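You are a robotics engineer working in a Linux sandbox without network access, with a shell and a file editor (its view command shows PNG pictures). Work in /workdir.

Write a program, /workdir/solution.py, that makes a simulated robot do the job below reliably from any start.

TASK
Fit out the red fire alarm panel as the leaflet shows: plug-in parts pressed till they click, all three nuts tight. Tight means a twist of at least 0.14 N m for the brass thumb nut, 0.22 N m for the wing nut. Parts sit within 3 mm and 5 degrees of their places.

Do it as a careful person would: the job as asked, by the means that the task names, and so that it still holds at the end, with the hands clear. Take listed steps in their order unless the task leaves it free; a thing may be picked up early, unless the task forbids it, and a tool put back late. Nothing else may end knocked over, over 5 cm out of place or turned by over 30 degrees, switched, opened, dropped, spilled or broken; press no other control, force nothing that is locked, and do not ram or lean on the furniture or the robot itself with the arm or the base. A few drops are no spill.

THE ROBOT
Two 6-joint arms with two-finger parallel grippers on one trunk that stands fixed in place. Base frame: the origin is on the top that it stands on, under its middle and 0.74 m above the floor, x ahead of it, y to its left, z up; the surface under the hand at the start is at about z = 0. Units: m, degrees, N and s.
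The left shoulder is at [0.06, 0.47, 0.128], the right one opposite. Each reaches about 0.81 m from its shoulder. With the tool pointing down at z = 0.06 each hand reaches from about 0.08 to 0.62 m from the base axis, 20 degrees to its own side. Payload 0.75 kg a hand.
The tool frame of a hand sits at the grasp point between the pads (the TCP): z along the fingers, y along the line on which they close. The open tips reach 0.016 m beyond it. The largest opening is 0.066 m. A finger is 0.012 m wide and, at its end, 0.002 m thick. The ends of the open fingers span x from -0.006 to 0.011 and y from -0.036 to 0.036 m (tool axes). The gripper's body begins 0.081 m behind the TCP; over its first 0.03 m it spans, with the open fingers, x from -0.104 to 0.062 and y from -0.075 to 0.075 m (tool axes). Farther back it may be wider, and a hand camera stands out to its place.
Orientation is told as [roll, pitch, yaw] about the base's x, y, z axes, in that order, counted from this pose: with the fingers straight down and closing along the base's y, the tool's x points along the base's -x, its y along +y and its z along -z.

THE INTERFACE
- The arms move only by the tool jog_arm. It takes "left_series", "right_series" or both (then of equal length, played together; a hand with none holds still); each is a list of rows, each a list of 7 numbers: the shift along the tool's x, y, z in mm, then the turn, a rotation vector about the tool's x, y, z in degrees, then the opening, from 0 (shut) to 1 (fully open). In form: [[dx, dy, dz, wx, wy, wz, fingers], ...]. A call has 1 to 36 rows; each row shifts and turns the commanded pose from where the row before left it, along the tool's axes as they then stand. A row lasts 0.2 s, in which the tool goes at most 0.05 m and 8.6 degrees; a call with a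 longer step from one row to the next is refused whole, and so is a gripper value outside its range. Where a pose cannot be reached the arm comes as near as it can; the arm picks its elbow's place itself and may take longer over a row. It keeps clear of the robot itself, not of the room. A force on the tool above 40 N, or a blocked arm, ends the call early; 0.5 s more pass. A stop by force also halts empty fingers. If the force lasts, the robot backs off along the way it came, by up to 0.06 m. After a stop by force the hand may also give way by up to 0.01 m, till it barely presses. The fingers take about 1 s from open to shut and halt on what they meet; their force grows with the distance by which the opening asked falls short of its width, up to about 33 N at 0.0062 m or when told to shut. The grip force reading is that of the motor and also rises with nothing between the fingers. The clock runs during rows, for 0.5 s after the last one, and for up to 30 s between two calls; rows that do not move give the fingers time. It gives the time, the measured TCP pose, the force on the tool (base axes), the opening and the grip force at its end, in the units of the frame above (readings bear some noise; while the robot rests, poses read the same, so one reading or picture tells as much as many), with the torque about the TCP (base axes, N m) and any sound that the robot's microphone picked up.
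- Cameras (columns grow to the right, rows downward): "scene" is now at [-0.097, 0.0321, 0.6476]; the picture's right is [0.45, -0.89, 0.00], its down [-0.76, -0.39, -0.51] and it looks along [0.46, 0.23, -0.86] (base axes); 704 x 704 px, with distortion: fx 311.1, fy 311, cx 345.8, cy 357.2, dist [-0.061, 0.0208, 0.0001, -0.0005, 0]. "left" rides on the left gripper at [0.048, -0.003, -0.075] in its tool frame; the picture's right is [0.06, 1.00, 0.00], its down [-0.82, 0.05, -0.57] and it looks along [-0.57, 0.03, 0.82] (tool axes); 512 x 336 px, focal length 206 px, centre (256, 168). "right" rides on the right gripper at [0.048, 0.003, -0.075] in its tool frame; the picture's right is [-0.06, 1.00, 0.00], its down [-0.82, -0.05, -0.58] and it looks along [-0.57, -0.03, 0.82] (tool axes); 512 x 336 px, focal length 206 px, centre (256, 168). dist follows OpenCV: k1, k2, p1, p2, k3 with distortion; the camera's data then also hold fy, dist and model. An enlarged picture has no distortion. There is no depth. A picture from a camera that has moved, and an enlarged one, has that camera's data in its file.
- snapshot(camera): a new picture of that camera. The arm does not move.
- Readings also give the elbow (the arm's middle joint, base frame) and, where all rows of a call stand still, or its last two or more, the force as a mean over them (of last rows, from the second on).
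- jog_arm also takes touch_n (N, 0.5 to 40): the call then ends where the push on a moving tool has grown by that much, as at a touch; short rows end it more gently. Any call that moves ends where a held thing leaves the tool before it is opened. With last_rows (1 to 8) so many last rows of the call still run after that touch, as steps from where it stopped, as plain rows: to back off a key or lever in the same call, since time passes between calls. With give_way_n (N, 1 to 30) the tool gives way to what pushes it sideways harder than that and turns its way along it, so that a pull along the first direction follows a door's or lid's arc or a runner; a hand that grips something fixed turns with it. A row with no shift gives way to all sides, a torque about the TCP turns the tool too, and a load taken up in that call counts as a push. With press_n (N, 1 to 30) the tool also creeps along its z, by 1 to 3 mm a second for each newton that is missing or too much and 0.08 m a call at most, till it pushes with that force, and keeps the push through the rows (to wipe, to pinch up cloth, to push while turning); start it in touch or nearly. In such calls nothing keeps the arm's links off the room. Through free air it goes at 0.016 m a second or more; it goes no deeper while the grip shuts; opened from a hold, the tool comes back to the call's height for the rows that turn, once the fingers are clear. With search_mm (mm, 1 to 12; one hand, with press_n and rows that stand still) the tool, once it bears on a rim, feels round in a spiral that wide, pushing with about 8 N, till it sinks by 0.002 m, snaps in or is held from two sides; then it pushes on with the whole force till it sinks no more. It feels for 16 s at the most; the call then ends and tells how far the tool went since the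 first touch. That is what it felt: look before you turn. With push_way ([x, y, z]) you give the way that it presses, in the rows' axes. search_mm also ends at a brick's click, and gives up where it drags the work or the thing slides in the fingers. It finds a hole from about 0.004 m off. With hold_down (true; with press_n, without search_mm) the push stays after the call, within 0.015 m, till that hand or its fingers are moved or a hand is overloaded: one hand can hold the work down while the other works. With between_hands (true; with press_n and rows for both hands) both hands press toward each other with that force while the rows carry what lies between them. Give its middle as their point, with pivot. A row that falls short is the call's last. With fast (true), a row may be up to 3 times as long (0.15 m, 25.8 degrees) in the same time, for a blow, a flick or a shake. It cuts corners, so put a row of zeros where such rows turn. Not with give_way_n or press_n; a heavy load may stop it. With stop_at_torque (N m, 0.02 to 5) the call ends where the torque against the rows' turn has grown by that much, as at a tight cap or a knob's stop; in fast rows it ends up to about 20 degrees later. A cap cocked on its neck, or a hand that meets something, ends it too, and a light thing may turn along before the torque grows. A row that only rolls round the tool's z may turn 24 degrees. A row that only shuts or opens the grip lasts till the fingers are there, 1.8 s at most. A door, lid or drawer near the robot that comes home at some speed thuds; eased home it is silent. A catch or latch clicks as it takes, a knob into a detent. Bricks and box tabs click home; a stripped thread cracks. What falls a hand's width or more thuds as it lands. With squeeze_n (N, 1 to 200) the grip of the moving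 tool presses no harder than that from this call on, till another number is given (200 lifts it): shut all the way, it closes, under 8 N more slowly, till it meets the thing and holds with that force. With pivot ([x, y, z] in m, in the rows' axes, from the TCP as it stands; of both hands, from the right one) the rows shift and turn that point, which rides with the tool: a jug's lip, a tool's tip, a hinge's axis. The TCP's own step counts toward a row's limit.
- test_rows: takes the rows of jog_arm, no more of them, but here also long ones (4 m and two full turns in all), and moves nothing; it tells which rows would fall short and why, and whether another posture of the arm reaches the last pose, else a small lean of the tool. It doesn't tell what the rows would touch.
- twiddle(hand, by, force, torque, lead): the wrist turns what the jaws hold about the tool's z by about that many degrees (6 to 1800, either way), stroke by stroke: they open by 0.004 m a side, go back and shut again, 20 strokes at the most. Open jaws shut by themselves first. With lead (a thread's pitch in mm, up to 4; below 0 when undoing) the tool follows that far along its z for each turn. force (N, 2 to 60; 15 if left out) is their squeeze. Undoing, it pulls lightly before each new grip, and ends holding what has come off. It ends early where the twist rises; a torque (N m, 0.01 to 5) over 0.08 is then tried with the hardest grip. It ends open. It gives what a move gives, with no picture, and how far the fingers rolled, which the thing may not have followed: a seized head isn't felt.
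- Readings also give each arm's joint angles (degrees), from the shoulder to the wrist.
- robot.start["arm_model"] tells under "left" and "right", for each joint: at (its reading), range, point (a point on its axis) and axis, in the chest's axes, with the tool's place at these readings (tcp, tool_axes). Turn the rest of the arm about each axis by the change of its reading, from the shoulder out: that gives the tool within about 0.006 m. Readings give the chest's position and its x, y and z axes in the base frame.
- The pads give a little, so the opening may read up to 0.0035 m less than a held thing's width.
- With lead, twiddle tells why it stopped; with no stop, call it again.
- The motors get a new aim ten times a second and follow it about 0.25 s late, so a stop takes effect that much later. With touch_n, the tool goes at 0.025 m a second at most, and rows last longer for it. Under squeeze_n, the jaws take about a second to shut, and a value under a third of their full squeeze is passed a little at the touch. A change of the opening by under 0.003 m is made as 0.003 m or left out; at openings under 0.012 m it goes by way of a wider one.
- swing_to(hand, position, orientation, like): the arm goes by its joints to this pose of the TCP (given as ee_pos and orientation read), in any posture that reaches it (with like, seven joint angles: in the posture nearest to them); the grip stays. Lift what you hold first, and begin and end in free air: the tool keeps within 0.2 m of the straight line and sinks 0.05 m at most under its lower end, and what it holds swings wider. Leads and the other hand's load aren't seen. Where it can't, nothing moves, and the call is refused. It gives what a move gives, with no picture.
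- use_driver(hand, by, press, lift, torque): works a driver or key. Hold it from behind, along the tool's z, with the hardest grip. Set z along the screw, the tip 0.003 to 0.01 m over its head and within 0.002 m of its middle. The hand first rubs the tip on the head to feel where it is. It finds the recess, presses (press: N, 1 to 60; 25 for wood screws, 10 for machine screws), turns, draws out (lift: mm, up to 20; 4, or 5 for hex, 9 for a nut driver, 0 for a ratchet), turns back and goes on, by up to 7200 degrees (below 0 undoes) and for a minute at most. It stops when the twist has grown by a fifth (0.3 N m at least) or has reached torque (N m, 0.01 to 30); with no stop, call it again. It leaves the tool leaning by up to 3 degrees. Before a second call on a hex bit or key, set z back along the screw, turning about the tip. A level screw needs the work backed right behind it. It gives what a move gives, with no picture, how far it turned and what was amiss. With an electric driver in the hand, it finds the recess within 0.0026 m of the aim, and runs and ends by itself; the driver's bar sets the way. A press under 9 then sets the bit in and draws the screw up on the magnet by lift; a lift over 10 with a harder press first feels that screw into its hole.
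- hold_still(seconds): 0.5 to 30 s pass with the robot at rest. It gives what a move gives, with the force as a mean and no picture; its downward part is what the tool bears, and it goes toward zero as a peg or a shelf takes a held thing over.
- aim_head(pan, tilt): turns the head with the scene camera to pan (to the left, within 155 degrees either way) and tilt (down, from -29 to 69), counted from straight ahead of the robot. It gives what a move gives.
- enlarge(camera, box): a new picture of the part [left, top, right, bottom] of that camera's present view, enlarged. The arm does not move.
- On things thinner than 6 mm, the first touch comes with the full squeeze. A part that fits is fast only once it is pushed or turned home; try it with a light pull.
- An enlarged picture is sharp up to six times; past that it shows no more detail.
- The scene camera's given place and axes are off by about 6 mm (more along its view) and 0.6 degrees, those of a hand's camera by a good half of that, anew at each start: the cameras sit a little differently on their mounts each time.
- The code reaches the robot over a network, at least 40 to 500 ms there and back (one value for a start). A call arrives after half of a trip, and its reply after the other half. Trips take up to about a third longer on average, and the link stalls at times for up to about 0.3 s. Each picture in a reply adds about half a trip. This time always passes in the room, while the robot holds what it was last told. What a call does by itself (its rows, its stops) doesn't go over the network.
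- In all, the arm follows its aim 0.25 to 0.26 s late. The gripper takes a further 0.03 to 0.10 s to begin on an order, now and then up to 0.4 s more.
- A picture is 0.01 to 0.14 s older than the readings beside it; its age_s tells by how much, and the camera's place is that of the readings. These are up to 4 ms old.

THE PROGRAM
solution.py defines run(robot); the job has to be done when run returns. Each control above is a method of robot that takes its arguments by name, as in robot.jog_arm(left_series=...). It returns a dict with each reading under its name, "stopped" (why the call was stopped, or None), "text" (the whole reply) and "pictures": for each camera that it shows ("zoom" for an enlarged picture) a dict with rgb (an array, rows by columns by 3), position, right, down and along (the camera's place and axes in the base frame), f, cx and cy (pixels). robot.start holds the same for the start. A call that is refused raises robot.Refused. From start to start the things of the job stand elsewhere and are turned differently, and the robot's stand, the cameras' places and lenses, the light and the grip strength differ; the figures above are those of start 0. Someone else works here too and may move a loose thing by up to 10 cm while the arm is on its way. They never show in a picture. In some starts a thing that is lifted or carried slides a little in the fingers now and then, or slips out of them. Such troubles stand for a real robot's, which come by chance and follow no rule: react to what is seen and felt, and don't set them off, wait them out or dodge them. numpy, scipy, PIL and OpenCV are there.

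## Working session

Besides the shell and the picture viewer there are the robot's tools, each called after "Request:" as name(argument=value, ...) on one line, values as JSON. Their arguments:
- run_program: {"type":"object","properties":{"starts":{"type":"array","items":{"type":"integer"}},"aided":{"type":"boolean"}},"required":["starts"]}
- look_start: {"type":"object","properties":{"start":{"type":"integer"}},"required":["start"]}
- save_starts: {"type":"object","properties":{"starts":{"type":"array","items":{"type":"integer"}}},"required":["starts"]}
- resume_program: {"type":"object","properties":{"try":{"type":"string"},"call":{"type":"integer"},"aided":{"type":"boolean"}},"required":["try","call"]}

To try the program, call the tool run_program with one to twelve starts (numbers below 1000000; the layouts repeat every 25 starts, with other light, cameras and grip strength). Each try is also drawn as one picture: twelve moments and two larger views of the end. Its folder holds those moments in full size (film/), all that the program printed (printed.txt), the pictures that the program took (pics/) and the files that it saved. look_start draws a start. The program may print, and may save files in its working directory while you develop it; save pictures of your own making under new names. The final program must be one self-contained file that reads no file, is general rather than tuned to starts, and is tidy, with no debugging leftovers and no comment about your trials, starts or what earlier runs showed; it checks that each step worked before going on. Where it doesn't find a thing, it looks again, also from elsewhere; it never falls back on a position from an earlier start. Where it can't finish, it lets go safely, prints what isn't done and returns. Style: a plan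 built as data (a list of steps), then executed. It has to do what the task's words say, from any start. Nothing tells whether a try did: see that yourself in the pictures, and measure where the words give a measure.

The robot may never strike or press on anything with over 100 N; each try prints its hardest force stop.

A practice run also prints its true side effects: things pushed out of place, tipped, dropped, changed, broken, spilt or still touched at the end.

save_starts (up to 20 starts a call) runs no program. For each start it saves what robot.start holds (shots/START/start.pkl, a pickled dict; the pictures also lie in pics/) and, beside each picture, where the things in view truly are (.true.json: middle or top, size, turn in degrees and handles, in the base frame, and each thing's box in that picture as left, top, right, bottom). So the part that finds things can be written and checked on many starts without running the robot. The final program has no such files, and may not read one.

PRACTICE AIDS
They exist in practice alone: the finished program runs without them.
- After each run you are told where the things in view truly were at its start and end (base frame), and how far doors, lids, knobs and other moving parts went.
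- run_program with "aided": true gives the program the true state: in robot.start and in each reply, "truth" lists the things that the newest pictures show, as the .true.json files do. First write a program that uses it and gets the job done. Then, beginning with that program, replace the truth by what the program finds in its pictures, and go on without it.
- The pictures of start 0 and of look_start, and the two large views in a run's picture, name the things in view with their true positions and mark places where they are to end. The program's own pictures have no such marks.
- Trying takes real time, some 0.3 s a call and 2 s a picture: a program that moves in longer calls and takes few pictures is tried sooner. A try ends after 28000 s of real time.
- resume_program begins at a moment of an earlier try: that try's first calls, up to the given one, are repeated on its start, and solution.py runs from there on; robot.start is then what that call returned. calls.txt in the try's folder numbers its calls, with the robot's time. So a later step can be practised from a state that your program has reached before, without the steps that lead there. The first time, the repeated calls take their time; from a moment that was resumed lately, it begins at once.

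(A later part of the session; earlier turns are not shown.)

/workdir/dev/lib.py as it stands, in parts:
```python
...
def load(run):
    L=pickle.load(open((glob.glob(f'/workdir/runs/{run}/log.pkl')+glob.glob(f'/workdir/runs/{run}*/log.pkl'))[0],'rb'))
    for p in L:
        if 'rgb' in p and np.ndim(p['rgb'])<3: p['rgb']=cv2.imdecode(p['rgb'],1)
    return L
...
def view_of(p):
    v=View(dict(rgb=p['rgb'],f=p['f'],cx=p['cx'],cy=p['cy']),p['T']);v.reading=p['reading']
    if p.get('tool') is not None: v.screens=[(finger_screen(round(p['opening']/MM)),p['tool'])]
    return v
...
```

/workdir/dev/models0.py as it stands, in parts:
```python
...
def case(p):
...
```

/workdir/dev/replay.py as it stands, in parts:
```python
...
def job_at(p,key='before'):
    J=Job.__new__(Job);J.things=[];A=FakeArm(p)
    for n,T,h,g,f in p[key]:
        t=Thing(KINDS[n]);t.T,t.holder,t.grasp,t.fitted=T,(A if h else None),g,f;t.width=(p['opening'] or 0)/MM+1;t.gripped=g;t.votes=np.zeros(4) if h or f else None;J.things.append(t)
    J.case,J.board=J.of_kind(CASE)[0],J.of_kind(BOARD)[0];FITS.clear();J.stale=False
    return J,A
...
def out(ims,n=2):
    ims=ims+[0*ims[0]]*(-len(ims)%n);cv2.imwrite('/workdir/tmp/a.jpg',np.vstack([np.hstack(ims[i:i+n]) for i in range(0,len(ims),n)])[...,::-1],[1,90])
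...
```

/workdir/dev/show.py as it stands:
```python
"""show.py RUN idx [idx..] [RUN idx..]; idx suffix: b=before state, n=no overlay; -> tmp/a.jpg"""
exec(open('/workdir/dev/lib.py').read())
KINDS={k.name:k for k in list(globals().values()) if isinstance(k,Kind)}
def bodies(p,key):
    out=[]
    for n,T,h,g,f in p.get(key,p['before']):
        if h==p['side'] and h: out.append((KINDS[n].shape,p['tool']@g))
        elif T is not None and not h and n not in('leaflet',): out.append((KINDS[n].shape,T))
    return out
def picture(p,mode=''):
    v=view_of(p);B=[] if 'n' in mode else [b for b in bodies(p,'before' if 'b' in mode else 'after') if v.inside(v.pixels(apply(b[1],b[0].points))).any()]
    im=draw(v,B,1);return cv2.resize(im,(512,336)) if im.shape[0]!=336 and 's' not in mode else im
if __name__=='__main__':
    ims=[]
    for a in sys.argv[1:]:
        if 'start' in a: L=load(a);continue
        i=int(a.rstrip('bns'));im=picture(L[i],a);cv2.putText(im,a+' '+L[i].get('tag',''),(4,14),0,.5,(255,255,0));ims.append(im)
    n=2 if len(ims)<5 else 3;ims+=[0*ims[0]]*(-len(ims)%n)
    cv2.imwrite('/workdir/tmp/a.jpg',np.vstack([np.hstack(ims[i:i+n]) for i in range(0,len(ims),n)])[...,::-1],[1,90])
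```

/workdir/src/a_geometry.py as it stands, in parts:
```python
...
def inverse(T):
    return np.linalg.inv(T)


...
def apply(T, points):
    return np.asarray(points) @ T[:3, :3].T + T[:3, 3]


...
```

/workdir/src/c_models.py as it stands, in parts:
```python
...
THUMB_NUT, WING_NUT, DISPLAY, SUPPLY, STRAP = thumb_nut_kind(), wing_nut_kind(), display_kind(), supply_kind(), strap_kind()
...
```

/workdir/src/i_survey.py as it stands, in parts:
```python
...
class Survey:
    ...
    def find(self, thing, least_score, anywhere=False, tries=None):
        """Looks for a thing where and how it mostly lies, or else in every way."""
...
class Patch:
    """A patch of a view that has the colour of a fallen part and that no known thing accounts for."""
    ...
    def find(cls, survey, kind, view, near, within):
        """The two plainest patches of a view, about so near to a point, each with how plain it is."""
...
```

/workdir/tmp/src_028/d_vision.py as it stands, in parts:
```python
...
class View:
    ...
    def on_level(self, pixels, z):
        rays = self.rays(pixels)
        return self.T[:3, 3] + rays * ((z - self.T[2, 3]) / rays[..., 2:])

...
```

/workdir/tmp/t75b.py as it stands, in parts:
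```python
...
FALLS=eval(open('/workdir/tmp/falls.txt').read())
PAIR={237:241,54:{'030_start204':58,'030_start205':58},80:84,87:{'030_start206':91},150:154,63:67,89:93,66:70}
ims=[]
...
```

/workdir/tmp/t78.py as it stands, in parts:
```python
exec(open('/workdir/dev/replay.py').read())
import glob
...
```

Request:
run_program(starts=[212,213,214,215,216,217,218,219,220,221])

```text
start 212: the program ran to its end; ended at 848 s after 606 calls; force stops 0; side effects: none; picture: runs/031_start212/film.png
truly, at the start (base frame, m): red panel case middle [0.354, 0.3, 0.042], turned -88.0 degrees; main circuit board middle [0.161, 0.636, 0.027], turned 5.0 degrees; standby battery middle [0.393, 0.608, 0.031], turned 93.0 degrees; standby battery middle [0.534, 0.687, 0.031], turned -43.0 degrees; power supply middle [0.56, 0.568, 0.023], turned 45.0 degrees; yellow battery strap middle [0.505, 0.28, 0.006], turned -90.0 degrees; orange terminal plug middle [0.152, -0.067, 0.007], turned -128.0 degrees; blue terminal plug middle [0.12, 0.315, 0.007], turned 30.0 degrees; yellow terminal plug middle [0.324, -0.099, 0.013], turned 101.0 degrees; white terminal plug middle [0.24, -0.181, 0.007], turned -112.0 degrees; blue zone card middle [0.42, 0.063, 0.026], turned -90.0 degrees; blue zone card middle [0.42, 0.011, 0.026], turned -90.0 degrees; grey relay middle [0.33, -0.199, 0.008], turned -35.0 degrees; grey relay middle [0.349, -0.026, 0.014], turned -161.0 degrees; red fuse carrier middle [0.164, 0.095, 0.005], turned 31.0 degrees; red fuse carrier middle [0.376, 0.111, 0.005], turned -18.0 degrees
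truly, at the end (base frame, m): red panel case middle [0.354, 0.3, 0.042], turned -88.0 degrees; main circuit board middle [0.396, 0.321, 0.03], turned -88.0 degrees; standby battery middle [0.288, 0.384, 0.037], turned -88.0 degrees; standby battery middle [0.293, 0.275, 0.037], turned 93.0 degrees; power supply middle [0.56, 0.568, 0.023], turned 45.0 degrees; yellow battery strap middle [0.291, 0.33, 0.065], turned -87.0 degrees; orange terminal plug middle [0.152, -0.067, 0.007], turned -128.0 degrees; blue terminal plug middle [0.12, 0.315, 0.007], turned 30.0 degrees; yellow terminal plug middle [0.324, -0.099, 0.013], turned 101.0 degrees; white terminal plug middle [0.24, -0.181, 0.007], turned -112.0 degrees; blue zone card middle [0.42, 0.063, 0.026], turned -90.0 degrees; blue zone card middle [0.42, 0.011, 0.026], turned -90.0 degrees; grey relay middle [0.33, -0.199, 0.008], turned -35.0 degrees; grey relay middle [0.349, -0.026, 0.014], turned -161.0 degrees; red fuse carrier middle [0.164, 0.095, 0.005], turned 31.0 degrees; red fuse carrier middle [0.376, 0.111, 0.005], turned -18.0 degrees
Mishap: let fall.
Mishap: let fall.
Mishap: let fall.
Mishap: the wing nut is not where it was.
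Mishap: the wing nut is not in the fingers.
cpu 126 s, 387 MB

start 213: the program ran to its end; ended at 487 s after 321 calls; force stops 0; side effects: none; picture: runs/031_start213/film.png
truly, at the start (base frame, m): red panel case middle [0.35, 0.03, 0.042], turned -90.0 degrees; main circuit board middle [0.304, 0.379, 0.027], turned 28.0 degrees; standby battery middle [0.556, 0.411, 0.031], turned -104.0 degrees; standby battery middle [0.477, 0.446, 0.031], turned 82.0 degrees; power supply middle [0.166, 0.038, 0.023], turned 54.0 degrees; yellow battery strap middle [0.502, 0.062, 0.006], turned -90.0 degrees; orange terminal plug middle [0.188, -0.464, 0.007], turned 98.0 degrees; blue terminal plug middle [0.129, -0.218, 0.007], turned -97.0 degrees; yellow terminal plug middle [0.157, -0.116, 0.007], turned 126.0 degrees; white terminal plug middle [0.206, -0.081, 0.007], turned -8.0 degrees; blue zone card middle [0.42, -0.187, 0.026], turned -90.0 degrees; blue zone card middle [0.42, -0.239, 0.026], turned -90.0 degrees; grey relay middle [0.218, -0.146, 0.011], turned 103.0 degrees; grey relay middle [0.246, -0.388, 0.011], turned -87.0 degrees; red fuse carrier middle [0.503, -0.181, 0.005], turned -58.0 degrees; red fuse carrier middle [0.43, -0.358, 0.011], turned 1.0 degrees
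truly, at the end (base frame, m): red panel case middle [0.35, 0.03, 0.042], turned -90.0 degrees; main circuit board middle [0.392, 0.051, 0.03], turned -90.0 degrees; standby battery middle [0.556, 0.411, 0.031], turned -104.0 degrees; standby battery middle [0.477, 0.446, 0.031], turned 82.0 degrees; power supply middle [0.401, -0.089, 0.029], turned -90.0 degrees; yellow battery strap middle [0.502, 0.062, 0.006], turned -90.0 degrees; orange terminal plug middle [0.188, -0.464, 0.007], turned 98.0 degrees; blue terminal plug middle [0.129, -0.218, 0.007], turned -97.0 degrees; yellow terminal plug middle [0.157, -0.116, 0.007], turned 126.0 degrees; white terminal plug middle [0.206, -0.081, 0.007], turned -8.0 degrees; blue zone card middle [0.42, -0.187, 0.026], turned -90.0 degrees; blue zone card middle [0.42, -0.239, 0.026], turned -90.0 degrees; grey relay middle [0.218, -0.146, 0.011], turned 103.0 degrees; grey relay middle [0.246, -0.388, 0.011], turned -90.0 degrees; red fuse carrier middle [0.503, -0.181, 0.005], turned -58.0 degrees; red fuse carrier middle [0.43, -0.358, 0.011], turned 1.0 degrees
Mishap: let fall.
Mishap: let fall.
Mishap: out of the right arm's reach.
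cpu 73 s, 299 MB

start 214: the program ran to its end; ended at 562 s after 436 calls; force stops 0; side effects: none; picture: runs/031_start214/film.png
truly, at the start (base frame, m): red panel case middle [0.245, 0.089, 0.042], turned 2.0 degrees; main circuit board middle [0.248, 0.498, 0.029], turned -109.0 degrees; standby battery middle [0.491, 0.578, 0.031], turned 40.0 degrees; standby battery middle [0.399, 0.458, 0.031], turned -50.0 degrees; power supply middle [0.162, 0.313, 0.023], turned -45.0 degrees; yellow battery strap middle [0.442, 0.295, 0.006], turned -12.0 degrees; orange terminal plug middle [0.072, -0.232, 0.007], turned 63.0 degrees; blue terminal plug middle [0.346, -0.248, 0.013], turned 49.0 degrees; yellow terminal plug middle [0.135, -0.092, 0.007], turned 146.0 degrees; white terminal plug middle [0.497, -0.007, 0.007], turned -61.0 degrees; blue zone card middle [0.42, -0.087, 0.026], turned -90.0 degrees; blue zone card middle [0.42, -0.139, 0.026], turned -90.0 degrees; grey relay middle [0.442, 0.011, 0.008], turned 97.0 degrees; grey relay middle [0.338, -0.171, 0.014], turned 176.0 degrees; red fuse carrier middle [0.541, -0.153, 0.005], turned 71.0 degrees; red fuse carrier middle [0.289, -0.138, 0.011], turned 160.0 degrees
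truly, at the end (base frame, m): red panel case middle [0.245, 0.089, 0.042], turned 2.0 degrees; main circuit board middle [0.223, 0.13, 0.03], turned 3.0 degrees; standby battery middle [0.27, 0.028, 0.037], turned 3.0 degrees; standby battery middle [0.161, 0.023, 0.037], turned -178.0 degrees; power supply middle [0.162, 0.313, 0.023], turned -45.0 degrees; yellow battery strap middle [0.215, 0.025, 0.065], turned -177.0 degrees; orange terminal plug middle [0.072, -0.232, 0.007], turned 63.0 degrees; blue terminal plug middle [0.346, -0.248, 0.013], turned 49.0 degrees; yellow terminal plug middle [0.135, -0.092, 0.007], turned 146.0 degrees; white terminal plug middle [0.497, -0.007, 0.007], turned -61.0 degrees; blue zone card middle [0.42, -0.087, 0.026], turned -90.0 degrees; blue zone card middle [0.42, -0.139, 0.026], turned -90.0 degrees; grey relay middle [0.442, 0.011, 0.008], turned 97.0 degrees; grey relay middle [0.338, -0.171, 0.014], turned 158.0 degrees; red fuse carrier middle [0.541, -0.153, 0.005], turned 71.0 degrees; red fuse carrier middle [0.289, -0.138, 0.011], turned 160.0 degrees
Mishap: let fall.
Mishap: the battery is not in its seat.
Mishap: the battery is not where it was.
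Mishap: let fall.
Mishap: the fingers missed the wing nut.
Mishap: out of the right arm's reach.
cpu 51 s, 311 MB

start 215: the program ran to its end; ended at 676 s after 358 calls; force stops 0; side effects: none; picture: runs/031_start215/film.png
truly, at the start (base frame, m): red panel case middle [0.3, 0.03, 0.042], turned -90.0 degrees; main circuit board middle [0.019, 0.21, 0.023], turned 61.0 degrees; standby battery middle [0.582, 0.315, 0.031], turned -132.0 degrees; standby battery middle [0.47, 0.354, 0.031], turned -139.0 degrees; power supply middle [0.327, 0.261, 0.023], turned 64.0 degrees; yellow battery strap middle [0.451, 0.113, 0.006], turned -91.0 degrees; orange terminal plug middle [0.457, -0.035, 0.007], turned -139.0 degrees; blue terminal plug middle [0.322, -0.357, 0.013], turned 166.0 degrees; yellow terminal plug middle [0.083, -0.23, 0.007], turned -134.0 degrees; white terminal plug middle [0.095, -0.35, 0.007], turned -141.0 degrees; blue zone card middle [0.373, -0.184, 0.026], turned -90.0 degrees; blue zone card middle [0.373, -0.236, 0.026], turned -90.0 degrees; grey relay middle [0.127, 0.048, 0.008], turned 138.0 degrees; grey relay middle [0.535, -0.22, 0.008], turned -24.0 degrees; red fuse carrier middle [0.071, -0.136, 0.005], turned -180.0 degrees; red fuse carrier middle [0.185, -0.413, 0.005], turned 161.0 degrees
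truly, at the end (base frame, m): red panel case middle [0.3, 0.03, 0.042], turned -90.0 degrees; main circuit board middle [0.342, 0.051, 0.03], turned -90.0 degrees; standby battery middle [0.582, 0.315, 0.031], turned -132.0 degrees; standby battery middle [0.47, 0.354, 0.031], turned -139.0 degrees; power supply middle [0.352, -0.088, 0.029], turned 90.0 degrees; yellow battery strap middle [0.451, 0.113, 0.006], turned -91.0 degrees; orange terminal plug middle [0.457, -0.035, 0.007], turned -139.0 degrees; blue terminal plug middle [0.322, -0.357, 0.013], turned 166.0 degrees; yellow terminal plug middle [0.083, -0.23, 0.007], turned -134.0 degrees; white terminal plug middle [0.095, -0.35, 0.007], turned -141.0 degrees; blue zone card middle [0.373, -0.184, 0.026], turned -90.0 degrees; blue zone card middle [0.373, -0.236, 0.026], turned -90.0 degrees; grey relay middle [0.127, 0.048, 0.008], turned 138.0 degrees; grey relay middle [0.535, -0.22, 0.008], turned -24.0 degrees; red fuse carrier middle [0.071, -0.136, 0.005], turned -180.0 degrees; red fuse carrier middle [0.185, -0.413, 0.005], turned 161.0 degrees
Mishap: let fall.
Mishap: let fall.
Mishap: let fall.
cpu 93 s, 303 MB

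start 216: the program ran to its end; ended at 917 s after 660 calls; force stops 0; side effects: none; picture: runs/031_start216/film.png
truly, at the start (base frame, m): red panel case middle [0.342, 0.082, 0.042], turned -92.0 degrees; main circuit board middle [0.332, 0.452, 0.025], turned -176.0 degrees; standby battery middle [0.592, 0.479, 0.031], turned 109.0 degrees; standby battery middle [0.502, 0.342, 0.031], turned 2.0 degrees; power supply middle [0.373, 0.349, 0.023], turned 106.0 degrees; yellow battery strap middle [0.493, 0.085, 0.006], turned -90.0 degrees; orange terminal plug middle [0.498, -0.068, 0.007], turned 7.0 degrees; blue terminal plug middle [0.307, -0.17, 0.013], turned -78.0 degrees; yellow terminal plug middle [0.517, -0.307, 0.007], turned -166.0 degrees; white terminal plug middle [0.119, -0.014, 0.007], turned -8.0 degrees; blue zone card middle [0.42, -0.137, 0.026], turned -90.0 degrees; blue zone card middle [0.42, -0.189, 0.026], turned -90.0 degrees; grey relay middle [0.472, -0.179, 0.014], turned -13.0 degrees; grey relay middle [0.136, 0.036, 0.008], turned -164.0 degrees; red fuse carrier middle [0.478, -0.213, 0.011], turned -17.0 degrees; red fuse carrier middle [0.217, -0.209, 0.011], turned 131.0 degrees
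truly, at the end (base frame, m): red panel case middle [0.342, 0.082, 0.042], turned -92.0 degrees; main circuit board middle [0.385, 0.102, 0.03], turned -92.0 degrees; standby battery middle [0.282, 0.172, 0.037], turned -92.0 degrees; standby battery middle [0.279, 0.062, 0.037], turned -92.0 degrees; power supply middle [0.137, 0.138, 0.023], turned 0.0 degrees; yellow battery strap middle [0.281, 0.116, 0.065], turned -92.0 degrees; orange terminal plug middle [0.498, -0.068, 0.007], turned 7.0 degrees; blue terminal plug middle [0.307, -0.17, 0.013], turned -78.0 degrees; yellow terminal plug middle [0.517, -0.307, 0.007], turned -166.0 degrees; white terminal plug middle [0.119, -0.014, 0.007], turned -8.0 degrees; blue zone card middle [0.42, -0.137, 0.026], turned -90.0 degrees; blue zone card middle [0.42, -0.189, 0.026], turned -90.0 degrees; grey relay middle [0.472, -0.179, 0.014], turned -13.0 degrees; grey relay middle [0.136, 0.036, 0.008], turned -164.0 degrees; red fuse carrier middle [0.478, -0.213, 0.011], turned -17.0 degrees; red fuse carrier middle [0.217, -0.209, 0.011], turned 131.0 degrees
Mishap: out of the left arm's reach.
Mishap: let fall.
Mishap: let fall.
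Mishap: the wing nut is not where it was.
Mishap: the wing nut is not where it was.
Mishap: the left arm was stopped: stopped in row 4 (left hand): the held thing left the tool; the commanded pose is now the measured one.
cpu 154 s, 315 MB

start 217: the program ran to its end; ended at 560 s after 407 calls; force stops 0; side effects: none; picture: runs/031_start217/film.png
truly, at the start (base frame, m): red panel case middle [0.35, -0.02, 0.042], turned -90.0 degrees; main circuit board middle [0.174, 0.243, 0.028], turned 5.0 degrees; standby battery middle [0.377, 0.42, 0.031], turned -100.0 degrees; standby battery middle [0.564, 0.388, 0.031], turned -66.0 degrees; power supply middle [0.491, 0.274, 0.023], turned 144.0 degrees; yellow battery strap middle [0.505, -0.02, 0.006], turned -90.0 degrees; orange terminal plug middle [0.47, -0.4, 0.013], turned -166.0 degrees; blue terminal plug middle [0.594, -0.265, 0.007], turned -67.0 degrees; yellow terminal plug middle [0.356, -0.504, 0.007], turned 90.0 degrees; white terminal plug middle [0.425, -0.364, 0.013], turned -82.0 degrees; blue zone card middle [0.42, -0.237, 0.026], turned -90.0 degrees; blue zone card middle [0.42, -0.289, 0.026], turned -90.0 degrees; grey relay middle [0.192, -0.092, 0.008], turned 126.0 degrees; grey relay middle [0.127, -0.017, 0.008], turned -168.0 degrees; red fuse carrier middle [0.158, -0.238, 0.005], turned -101.0 degrees; red fuse carrier middle [0.492, -0.144, 0.005], turned -148.0 degrees
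truly, at the end (base frame, m): red panel case middle [0.35, -0.02, 0.042], turned -90.0 degrees; main circuit board middle [0.393, 0.001, 0.03], turned -90.0 degrees; standby battery middle [0.377, 0.42, 0.031], turned -100.0 degrees; standby battery middle [0.564, 0.388, 0.031], turned -66.0 degrees; power supply middle [0.402, -0.138, 0.029], turned -90.0 degrees; yellow battery strap middle [0.505, -0.02, 0.006], turned -90.0 degrees; orange terminal plug middle [0.47, -0.4, 0.013], turned -166.0 degrees; blue terminal plug middle [0.594, -0.265, 0.007], turned -67.0 degrees; yellow terminal plug middle [0.356, -0.504, 0.007], turned 90.0 degrees; white terminal plug middle [0.425, -0.364, 0.013], turned -82.0 degrees; blue zone card middle [0.42, -0.237, 0.026], turned -90.0 degrees; blue zone card middle [0.42, -0.289, 0.026], turned -90.0 degrees; grey relay middle [0.192, -0.092, 0.008], turned 126.0 degrees; grey relay middle [0.127, -0.017, 0.008], turned -168.0 degrees; red fuse carrier middle [0.158, -0.238, 0.005], turned -101.0 degrees; red fuse carrier middle [0.492, -0.144, 0.005], turned -148.0 degrees
Mishap: let fall.
Mishap: let fall.
Mishap: let fall.
Mishap: the power supply is not where it was.
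Mishap: the left arm was stopped: stopped in row 35 (left hand): the held thing left the tool; the commanded pose is now the measured one.
cpu 72 s, 302 MB

start 218: the program ran to its end; ended at 684 s after 504 calls; force stops 0; side effects: none; picture: runs/031_start218/film.png
truly, at the start (base frame, m): red panel case middle [0.35, -0.02, 0.042], turned -90.0 degrees; main circuit board middle [0.049, 0.219, 0.023], turned -50.0 degrees; standby battery middle [0.402, 0.295, 0.031], turned 27.0 degrees; standby battery middle [0.59, 0.403, 0.031], turned 68.0 degrees; power supply middle [0.315, 0.202, 0.023], turned 22.0 degrees; yellow battery strap middle [0.508, -0.042, 0.006], turned -86.0 degrees; orange terminal plug middle [0.38, -0.3, 0.013], turned -174.0 degrees; blue terminal plug middle [0.163, -0.141, 0.007], turned 7.0 degrees; yellow terminal plug middle [0.507, -0.181, 0.007], turned -66.0 degrees; white terminal plug middle [0.373, -0.254, 0.013], turned -145.0 degrees; blue zone card middle [0.441, -0.224, 0.026], turned -88.0 degrees; blue zone card middle [0.443, -0.276, 0.026], turned -88.0 degrees; grey relay middle [0.351, -0.46, 0.008], turned -78.0 degrees; grey relay middle [0.19, 0.052, 0.008], turned -124.0 degrees; red fuse carrier middle [0.393, -0.445, 0.005], turned -99.0 degrees; red fuse carrier middle [0.2, -0.218, 0.005], turned 133.0 degrees
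truly, at the end (base frame, m): red panel case middle [0.35, -0.02, 0.042], turned -90.0 degrees; main circuit board middle [0.392, 0.001, 0.03], turned -90.0 degrees; standby battery middle [0.287, 0.068, 0.037], turned 90.0 degrees; standby battery middle [0.288, -0.043, 0.037], turned -90.0 degrees; power supply middle [0.315, 0.202, 0.023], turned 22.0 degrees; yellow battery strap middle [0.287, 0.013, 0.065], turned 90.0 degrees; orange terminal plug middle [0.38, -0.3, 0.013], turned -174.0 degrees; blue terminal plug middle [0.163, -0.141, 0.007], turned 7.0 degrees; yellow terminal plug middle [0.507, -0.181, 0.007], turned -66.0 degrees; white terminal plug middle [0.373, -0.254, 0.013], turned -145.0 degrees; blue zone card middle [0.441, -0.224, 0.026], turned -88.0 degrees; blue zone card middle [0.443, -0.276, 0.026], turned -88.0 degrees; grey relay middle [0.351, -0.46, 0.008], turned -78.0 degrees; grey relay middle [0.19, 0.052, 0.008], turned -124.0 degrees; red fuse carrier middle [0.393, -0.445, 0.005], turned -99.0 degrees; red fuse carrier middle [0.2, -0.218, 0.005], turned 133.0 degrees
Mishap: out of the left arm's reach.
Mishap: out of the left arm's reach.
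Mishap: let fall.
Mishap: the wing nut is not where it was.
Mishap: the wing nut is not where it was.
cpu 84 s, 294 MB

start 219: the program ran to its end; ended at 497 s after 385 calls; force stops 0; side effects: none; picture: runs/031_start219/film.png
truly, at the start (base frame, m): red panel case middle [0.35, 0.38, 0.042], turned -90.0 degrees; main circuit board middle [0.217, 0.746, 0.028], turned 116.0 degrees; standby battery middle [0.422, 0.611, 0.031], turned 87.0 degrees; standby battery middle [0.475, 0.765, 0.031], turned -73.0 degrees; power supply middle [0.169, 0.286, 0.023], turned 143.0 degrees; yellow battery strap middle [0.505, 0.38, 0.006], turned -90.0 degrees; orange terminal plug middle [0.474, 0.179, 0.013], turned 120.0 degrees; blue terminal plug middle [0.154, 0.151, 0.007], turned -23.0 degrees; yellow terminal plug middle [0.392, 0.001, 0.013], turned 172.0 degrees; white terminal plug middle [0.4, 0.058, 0.013], turned -22.0 degrees; blue zone card middle [0.421, 0.172, 0.026], turned -92.0 degrees; blue zone card middle [0.42, 0.12, 0.026], turned -92.0 degrees; grey relay middle [0.465, 0.116, 0.014], turned -172.0 degrees; grey relay middle [0.272, 0.186, 0.014], turned 18.0 degrees; red fuse carrier middle [0.543, 0.112, 0.005], turned -6.0 degrees; red fuse carrier middle [0.354, 0.194, 0.011], turned 66.0 degrees
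truly, at the end (base frame, m): red panel case middle [0.35, 0.38, 0.042], turned -90.0 degrees; main circuit board middle [0.392, 0.401, 0.03], turned -90.0 degrees; power supply middle [0.402, 0.263, 0.029], turned 90.0 degrees; yellow battery strap middle [0.505, 0.38, 0.006], turned -90.0 degrees; orange terminal plug middle [0.474, 0.179, 0.013], turned 120.0 degrees; blue terminal plug middle [0.154, 0.151, 0.007], turned -23.0 degrees; yellow terminal plug middle [0.392, 0.001, 0.013], turned 172.0 degrees; white terminal plug middle [0.4, 0.058, 0.013], turned -22.0 degrees; blue zone card middle [0.421, 0.172, 0.026], turned -92.0 degrees; blue zone card middle [0.42, 0.12, 0.026], turned -92.0 degrees; grey relay middle [0.465, 0.116, 0.014], turned -168.0 degrees; grey relay middle [0.272, 0.186, 0.014], turned 16.0 degrees; red fuse carrier middle [0.543, 0.112, 0.005], turned -6.0 degrees; red fuse carrier middle [0.354, 0.194, 0.011], turned 66.0 degrees; round buzzer middle [0.094, 0.173, 0.008], turned -95.0 degrees; wing nut middle [0.268, -0.092, 0.008], turned -129.0 degrees
Mishap: let fall.
Mishap: let fall.
Mishap: let fall.
Mishap: the power supply is not where it was.
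cpu 68 s, 336 MB

start 220: the program ran to its end; ended at 720 s after 552 calls; force stops 0; side effects: none; picture: runs/031_start220/film.png
truly, at the start (base frame, m): red panel case middle [0.337, 0.087, 0.042], turned -88.0 degrees; main circuit board middle [0.239, 0.411, 0.029], turned -88.0 degrees; standby battery middle [0.381, 0.573, 0.031], turned -99.0 degrees; standby battery middle [0.549, 0.418, 0.031], turned 132.0 degrees; power supply middle [0.424, 0.37, 0.023], turned 14.0 degrees; yellow battery strap middle [0.492, 0.155, 0.006], turned -85.0 degrees; orange terminal plug middle [0.237, -0.354, 0.007], turned -58.0 degrees; blue terminal plug middle [0.171, 0.21, 0.007], turned -18.0 degrees; yellow terminal plug middle [0.413, -0.32, 0.013], turned -106.0 degrees; white terminal plug middle [0.138, 0.121, 0.007], turned -1.0 degrees; blue zone card middle [0.42, -0.137, 0.026], turned -90.0 degrees; blue zone card middle [0.42, -0.189, 0.026], turned -90.0 degrees; grey relay middle [0.121, 0.061, 0.008], turned -94.0 degrees; grey relay middle [0.468, -0.286, 0.014], turned 29.0 degrees; red fuse carrier middle [0.387, -0.256, 0.011], turned 51.0 degrees; red fuse carrier middle [0.215, -0.156, 0.011], turned -69.0 degrees
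truly, at the end (base frame, m): red panel case middle [0.337, 0.087, 0.042], turned -88.0 degrees; main circuit board middle [0.379, 0.109, 0.03], turned -88.0 degrees; standby battery middle [0.272, 0.172, 0.037], turned 92.0 degrees; standby battery middle [0.275, 0.063, 0.037], turned 92.0 degrees; power supply middle [0.424, 0.37, 0.023], turned 14.0 degrees; yellow battery strap middle [0.274, 0.117, 0.065], turned -88.0 degrees; orange terminal plug middle [0.237, -0.354, 0.007], turned -58.0 degrees; blue terminal plug middle [0.171, 0.21, 0.007], turned -18.0 degrees; yellow terminal plug middle [0.413, -0.32, 0.013], turned -106.0 degrees; white terminal plug middle [0.138, 0.121, 0.007], turned -1.0 degrees; blue zone card middle [0.42, -0.137, 0.026], turned -90.0 degrees; blue zone card middle [0.42, -0.189, 0.026], turned -90.0 degrees; grey relay middle [0.121, 0.061, 0.008], turned -94.0 degrees; grey relay middle [0.468, -0.286, 0.014], turned 30.0 degrees; red fuse carrier middle [0.387, -0.256, 0.011], turned 51.0 degrees; red fuse carrier middle [0.215, -0.156, 0.011], turned -69.0 degrees
Mishap: let fall.
Mishap: let fall.
Mishap: the fingers missed the wing nut.
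Mishap: let fall.
cpu 100 s, 295 MB

start 221: the program ran to its end; ended at 709 s after 415 calls; force stops 0; side effects: none; picture: runs/031_start221/film.png
truly, at the start (base frame, m): red panel case middle [0.346, -0.017, 0.042], turned -92.0 degrees; main circuit board middle [0.099, 0.176, 0.026], turned 60.0 degrees; standby battery middle [0.426, 0.444, 0.031], turned -180.0 degrees; standby battery middle [0.573, 0.249, 0.031], turned 7.0 degrees; power supply middle [0.335, 0.286, 0.023], turned 26.0 degrees; yellow battery strap middle [0.499, 0.033, 0.006], turned -90.0 degrees; orange terminal plug middle [0.334, -0.507, 0.007], turned -10.0 degrees; blue terminal plug middle [0.604, -0.302, 0.007], turned -18.0 degrees; yellow terminal plug middle [0.138, -0.1, 0.007], turned 90.0 degrees; white terminal plug middle [0.285, -0.486, 0.007], turned 122.0 degrees; blue zone card middle [0.42, -0.237, 0.026], turned -90.0 degrees; blue zone card middle [0.42, -0.289, 0.026], turned -90.0 degrees; grey relay middle [0.492, -0.108, 0.008], turned -165.0 degrees; grey relay middle [0.076, -0.089, 0.008], turned 28.0 degrees; red fuse carrier middle [0.362, -0.275, 0.011], turned 165.0 degrees; red fuse carrier middle [0.135, -0.369, 0.005], turned -25.0 degrees
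truly, at the end (base frame, m): red panel case middle [0.345, -0.017, 0.042], turned -92.0 degrees; main circuit board middle [0.389, 0.002, 0.03], turned -92.0 degrees; standby battery middle [0.573, 0.249, 0.031], turned 7.0 degrees; power supply middle [0.395, -0.136, 0.029], turned 88.0 degrees; yellow battery strap middle [0.499, 0.033, 0.006], turned -90.0 degrees; orange terminal plug middle [0.334, -0.507, 0.007], turned -10.0 degrees; blue terminal plug middle [0.604, -0.302, 0.007], turned -18.0 degrees; yellow terminal plug middle [0.138, -0.1, 0.007], turned 90.0 degrees; white terminal plug middle [0.285, -0.486, 0.007], turned 122.0 degrees; blue zone card middle [0.42, -0.237, 0.026], turned -90.0 degrees; blue zone card middle [0.42, -0.289, 0.026], turned -90.0 degrees; grey relay middle [0.492, -0.108, 0.008], turned -165.0 degrees; grey relay middle [0.076, -0.089, 0.008], turned 28.0 degrees; red fuse carrier middle [0.362, -0.275, 0.011], turned 165.0 degrees; red fuse carrier middle [0.135, -0.369, 0.005], turned -25.0 degrees; round buzzer middle [0.371, -0.347, 0.014], turned -27.0 degrees
Mishap: the right arm was stopped: None.
Mishap: let fall.
Mishap: let fall.
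cpu 120 s, 301 MB
```

```bash
cd /workdir; for k in 212 213 214 215 216 217 218 219 220 221; do echo == $k; grep -h "DROP\|fallen\|TROUBLE\|FAILED\|^STEP" runs/031_start$k/trace.txt | cut -c1-150 | grep -v "let fall"; done
```

```text
== 212
STEP 0 circuit board 0.0102s
STEP 16 battery 0.0155s
DROP battery on the way [105.4 -42.3  87.9]
  fallen #58 0.4 2 (array([104.6, -43.1,  73.7]), 43) 3s
STEP 17 battery 0.0295s
STEP 18 strap 0.0344s
DROP strap on the way [-56.7  43.2  80.2]
  fallen #90 0.52 2 (array([-50.3,  46.4,  40.4]), 27) 8s
STEP 19 wing nut 0.0448s
DROP wing nut on the way [-95.2 -23.   81.7]
TROUBLE the wing nut is not where it was #128 [0.2, 0.12, 0.19, 0.2]
  fallen #133 0.07 2 (array([180.3,  37.9, 142.7]), 127) 3s
  fallen #135 0.07 2 (array([243.2,  43.1,  11.6]), -2) 4s
  fallen #137 0.02 2 (array([201.4,  41.6,  76. ]), 65) 3s
  fallen #152 0.07 2 (array([-0.4, 13. , 61.1]), 46) 3s
  fallen #154 0.34 2 (array([-95.8, -22.6,  13.7]), 5) 3s
TROUBLE the wing nut is not in the fingers #158 [0.7, 0.69]
  fallen #163 0.31 2 (array([-96.6, -26.6,  13.9]), 6) 5s
== 213
STEP 0 circuit board 0.0115s
STEP 1 thumb nut 0.0184s
DROP thumb nut on the way [-88.9  41.5  76.2]
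  fallen #58 0.51 2 (array([-77.3,  52.3,  26.7]), 17) 2s
STEP 2 thumb nut 0.0336s
DROP thumb nut on the way [ 45.7  44.6 104.7]
TROUBLE out of the right arm's reach #75 [0.64]
  fallen #80 0.53 2 (array([51.1, 45.2, 27.7]), 19) 3s
STEP 15 power supply 0.0433s
TROUBLE out of the right arm's reach #93 [0.76]
== 214
STEP 0 circuit board 0.0111s
STEP 16 battery 0.0163s
DROP battery over seat [-87.1 -61.9  41.5]
TROUBLE the battery is not in its seat #54 [0.3, 0.27, 0.36, 0.31]
TROUBLE the battery is not where it was #56 [0.18, 0.63, 0.17, 0.25]
  fallen #61 0.48 2 (array([-88.3, -38.4,  30.1]), 17) 3s
STEP 17 battery 0.0321s
STEP 18 strap 0.0369s
DROP strap over seat [-32.2 -61.8 112.6]
STEP 19 wing nut 0.0400s
TROUBLE the fingers missed the wing nut #95 [0.61, 0.58]
TROUBLE out of the right arm's reach #112 [0.66]
== 215
STEP 0 circuit board 0.0132s
STEP 1 thumb nut 0.0207s
DROP thumb nut on the way [67.4 99.1 75.6]
  fallen #58 0.58 2 (array([60.5, 86.7, 26.8]), 17) 2s
STEP 2 thumb nut 0.0406s
DROP thumb nut on the way [96.5 92.2 60.9]
  fallen #82 0.4 2 (array([98.1, 93.5, 19.5]), 13) 2s
STEP 15 power supply 0.0510s
DROP power supply on the way [-13.2 -99.8  82.6]
  fallen #100 0.48 2 (array([-20.9, -89.1,  47.9]), 12) 8s
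== 216
STEP 0 circuit board 0.0103s
STEP 16 battery 0.0171s
TROUBLE out of the left arm's reach #63 [0.87]
STEP 17 battery 0.0222s
STEP 18 strap 0.0272s
DROP strap on the way [65.7 20.9 74.1]
  fallen #92 0.59 2 (array([63.1,  1.3, 26. ]), 7) 8s
STEP 19 wing nut 0.0415s
DROP wing nut on the way [-69.7 -24.1  77.6]
TROUBLE the wing nut is not where it was #143 [0.1, 0.09, 0.08, 0.08]
TROUBLE the wing nut is not where it was #145 [0.08, 0.08, 0.09, 0.07]
  fallen #150 0.02 2 (array([-361.5,   42.3,   98. ]), 82) 3s
  fallen #152 0.1 2 (array([-150.6,    6.3,   65.7]), 55) 3s
  fallen #154 0.1 2 (array([-153.7,    3. ,   85.7]), 72) 4s
TROUBLE the left arm was stopped: stopped in row 4 (left hand): the held thing left the tool; the commanded pose is now the measured one #158 [0.56, 0
  fallen #163 0.36 2 (array([-55.2, -32. ,  15.2]), 6) 4s
== 217
STEP 0 circuit board 0.0103s
STEP 1 thumb nut 0.0173s
DROP thumb nut on the way [-95.9 -60.7  69.7]
  fallen #68 0.41 2 (array([-96. , -61.6,  12.6]), 7) 2s
STEP 2 thumb nut 0.0258s
DROP thumb nut over seat [73.5  7.2 43.8]
STEP 15 power supply 0.0294s
DROP power supply on the way [43.1 49.5 70.4]
  fallen #95 0.51 2 (array([42.5, 30.4, 46.2]), 22) 7s
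TROUBLE the power supply is not where it was #105 [0.49, 0.48, 0.49, 0.49]
TROUBLE the left arm was stopped: stopped in row 35 (left hand): the held thing left the tool; the commanded pose is now the measured one #110 [0.33, 
== 218
STEP 0 circuit board 0.0102s
STEP 16 battery 0.0160s
TROUBLE out of the left arm's reach #53 [0.85]
STEP 17 battery 0.0200s
STEP 18 strap 0.0250s
TROUBLE out of the left arm's reach #77 [0.77]
STEP 19 wing nut 0.0342s
DROP wing nut on the way [-60.3  -7.7  99.8]
  fallen #98 0.02 2 (array([-165.7,   11.8,   58. ]), 48) 3s
  fallen #100 0.23 2 (array([-59. , -24.1,  10.7]), 4) 4s
  fallen #102 0.14 2 (array([-59.3, -24.1,  12.4]), 6) 3s
TROUBLE the wing nut is not where it was #117 [0.06, 0.1, 0.08, 0.06]
TROUBLE the wing nut is not where it was #119 [0.12, 0.11, 0.11, 0.07]
== 219
STEP 0 circuit board 0.095s
STEP 1 thumb nut 0.0156s
DROP thumb nut on the way [-10.1  -9.5  95.7]
  fallen #58 0.54 2 (array([-10.6, -32.3,   9.5]), 4) 2s
STEP 2 thumb nut 0.0238s
DROP thumb nut on the way [-47.7 -13.8  82.5]
  fallen #76 0.54 2 (array([-54.9, -35.9,  10.9]), 4) 2s
STEP 15 power supply 0.0318s
DROP power supply on the way [-8.1 69.9 98.2]
  fallen #94 0.3 2 (array([21.8, 99.4, 48.3]), 25) 7s
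TROUBLE the power supply is not where it was #101 [0.44, 0.43, 0.44, 0.45]
== 220
STEP 0 circuit board 0.0105s
STEP 16 battery 0.0152s
DROP battery on the way [ 93.8 -25.6  76.2]
  fallen #58 0.45 2 (array([ 93.1, -25.5,  35.3]), 5) 3s
STEP 17 battery 0.0247s
STEP 18 strap 0.0286s
DROP strap on the way [-39.4  89.1  78.7]
  fallen #86 0.57 2 (array([-39.1,  98.1,  22.9]), 7) 7s
STEP 19 wing nut 0.0451s
TROUBLE the fingers missed the wing nut #110 [0.61, 0.51]
DROP wing nut on the way [-62.1  20.2  74.1]
  fallen #138 0.23 2 (array([-61.3,  20.8,  37.4]), 29) 3s
  fallen #140 0.25 2 (array([-61.1,  20.7,  35.7]), 27) 4s
  fallen #142 0.06 2 (array([-9.8, 15.9, 32. ]), 18) 3s
== 221
STEP 0 circuit board 0.0119s
STEP 1 thumb nut 0.0188s
TROUBLE the right arm was stopped: None #53 [0.71]
STEP 2 thumb nut 0.0256s
DROP thumb nut on the way [-93.5 -11.3 103.9]
  fallen #66 0.5 2 (array([-93. , -33.6,  11.4]), 5) 2s
STEP 15 power supply 0.0502s
DROP power supply on the way [-73.6 -49.1  78.9]
TROUBLE out of the right arm's reach #93 [0.81]
  fallen #98 0.58 2 (array([-70.8, -51.5,  39.9]), 17) 6s
```

```bash
cd /workdir; for k in 212 216 218; do grep -n "DROP wing" -A28 runs/031_start$k/trace.txt | grep -v "swing\| n=" | cut -c1-170 | head -14; done; cat > tmp/t79.py <<'EOF'
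exec(open('/workdir/dev/replay.py').read())
ims=[]
for run,i in [('031_start212',129),('031_start216',146),('031_start218',94),('031_start220',134),('030_start200',267),('030_start204',256)]:
    L=load(run);p=L[i];J,A=job_at(p);v=view_of(p);K=WING_NUT
    V=[view_of(q) for q in L[i:i+3]];S=Survey(V,J.things);near=v.on_level(v.centre*0+(v.width/2,v.height/2),0)
    P=sorted([f for w in V for f in Patch.find(S,K,w,near,0.1)],key=lambda f:-f[0])
    print(run,[(round(float(s),2),(apply(inverse(J.case.T),q.spot)*1000).round().tolist()) for s,q in P])
    b=next(Patch.find(S,K,v,near,.1))[1]
    ims+=[cv2.resize(x.astype('u1'),(400,262)) for x in (v.rgb,b.bare.rgb)]
out(ims,4)
EOF
python3 tmp/t79.py
```

```text
514:DROP wing nut on the way [-95.2 -23.   81.7]
515-   grip 20 -> 19.9 0.0 moved [ 0.2  0.8  0.1 -0.  -0.  -0.1] 
516-TROUBLE let fall #123 [0.41, 0.42, 0.41, 0.37]
517- * recover
518-   grip 0 -> 0.0 21.8 moved [-0.3 -0.4  0.  -0.1  0.1 -0.1] 
519- * note_fall
520-   grip 22 -> 22.1 0.2 moved [-0.   0.4 -0.   0.1 -0.1  0.1] 
523- * seek
526- route wing nut l seat  cost inf w=35.5 cpu 66
527- * examine
530-TROUBLE the wing nut is not where it was #128 [0.2, 0.12, 0.19, 0.2]
531- * recover
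534- * seek
541-  fallen #133 0.07 2 (array([180.3,  37.9, 142.7]), 127) 3s
528:DROP wing nut on the way [-69.7 -24.1  77.6]
529-   grip 20 -> 19.8 0.0 moved [-0.3  0.2 -0.4  0.   0.1 -0. ] 
530-TROUBLE let fall #131 [0.4, 0.39, 0.39, 0.37]
531- * recover
532-   grip 0 -> 0.0 24.2 moved [0. 0. 0. 0. 0. 0.] 
533- * note_fall
534-   grip 22 -> 22.0 0.0 moved [-0.  -0.1  0.1 -0.  -0.   0. ] 
537- * seek
540- route wing nut l seat  cost inf w=35.5 cpu 89
541- * examine
544-  sight #136 [0.36, 0.28, 0.28, 0.18, 0.13, 0.17, 0.18, 0.33, 0.2, 0.21, 0.3, 0.29, 0.22, 0.19, 0.23] [-0.6 -1.5  3.1  0.5 -1.1  3.2] at [345.2 335.4  10.3] low -0.0
545- route power supply l station  cost 3.8 w=38.0 cpu 96
546- * examine
549-  sight #138 [0.81, 0.81, 0.81, 0.8] [-0.1 -0.1 -0.1 -0.5 -0.  -0.4] at [377.4 349.6  23.2] low -0.1
374:DROP wing nut on the way [-60.3  -7.7  99.8]
375-   HEARD [('heard', 'thud')] 424.4
376-   grip 20 -> 19.7 0.2 moved [ 0.1 -0.  -1.4 -0.  -0.  -0. ] 
377-TROUBLE let fall #93 [0.44, 0.43, 0.35, 0.33]
378- * recover
379-   grip 0 -> 0.0 25.5 moved [-0.4 -0.3  0.9 -0.1  0.   0. ] 
380- * note_fall
381-   grip 22 -> 22.1 0.1 moved [-0.2 -0.4  0.3 -0.1  0.1  0. ] 
384- * seek
393-  fallen #98 0.02 2 (array([-165.7,   11.8,   58. ]), 48) 3s
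398-  fallen #100 0.23 2 (array([-59. , -24.1,  10.7]), 4) 4s
031_start212 [(0.3, [193.0, 44.0, 10.0]), (0.28, [254.0, 42.0, 16.0]), (0.28, [195.0, 43.0, 11.0]), (0.28, [224.0, 39.0, 17.0]), (0.21, [193.0, 68.0, 10.0]), (0.18, [196.0, 67.0, 11.0])]
031_start216 [(0.08, [-315.0, 26.0, 13.0]), (0.07, [-156.0, -4.0, 14.0]), (0.07, [-156.0, -27.0, 14.0]), (0.07, [-285.0, 26.0, 13.0]), (0.06, [-315.0, 25.0, 13.0]), (0.04, [-285.0, 26.0, 13.0])]
031_start218 [(0.2, [-170.0, -3.0, 14.0]), (0.14, [-66.0, -26.0, 23.0]), (0.13, [-68.0, -27.0, 22.0]), (0.12, [-47.0, -25.0, 19.0]), (0.09, [-83.0, -4.0, 27.0]), (0.06, [-20.0, 14.0, 32.0])]
031_start220 [(0.12, [-83.0, -1.0, 31.0]), (0.11, [-60.0, 22.0, 32.0]), (0.11, [-82.0, -1.0, 31.0]), (0.09, [-21.0, 16.0, 32.0]), (0.08, [-51.0, 25.0, 32.0]), (0.07, [-72.0, 21.0, 32.0])]
030_start200 [(0.35, [163.0, 31.0, 11.0]), (0.18, [160.0, 31.0, 12.0]), (0.16, [131.0, -12.0, 18.0]), (0.15, [162.0, 64.0, 11.0]), (0.14, [129.0, -13.0, 19.0]), (0.05, [107.0, -46.0, 52.0])]
030_start204 [(0.24, [-38.0, 8.0, 32.0]), (0.14, [-29.0, 7.0, 33.0]), (0.11, [-45.0, 11.0, 32.0]), (0.07, [-13.0, 10.0, 32.0]), (0.06, [-82.0, -6.0, 31.0]), (0.05, [-20.0, 137.0, 13.0])]
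```

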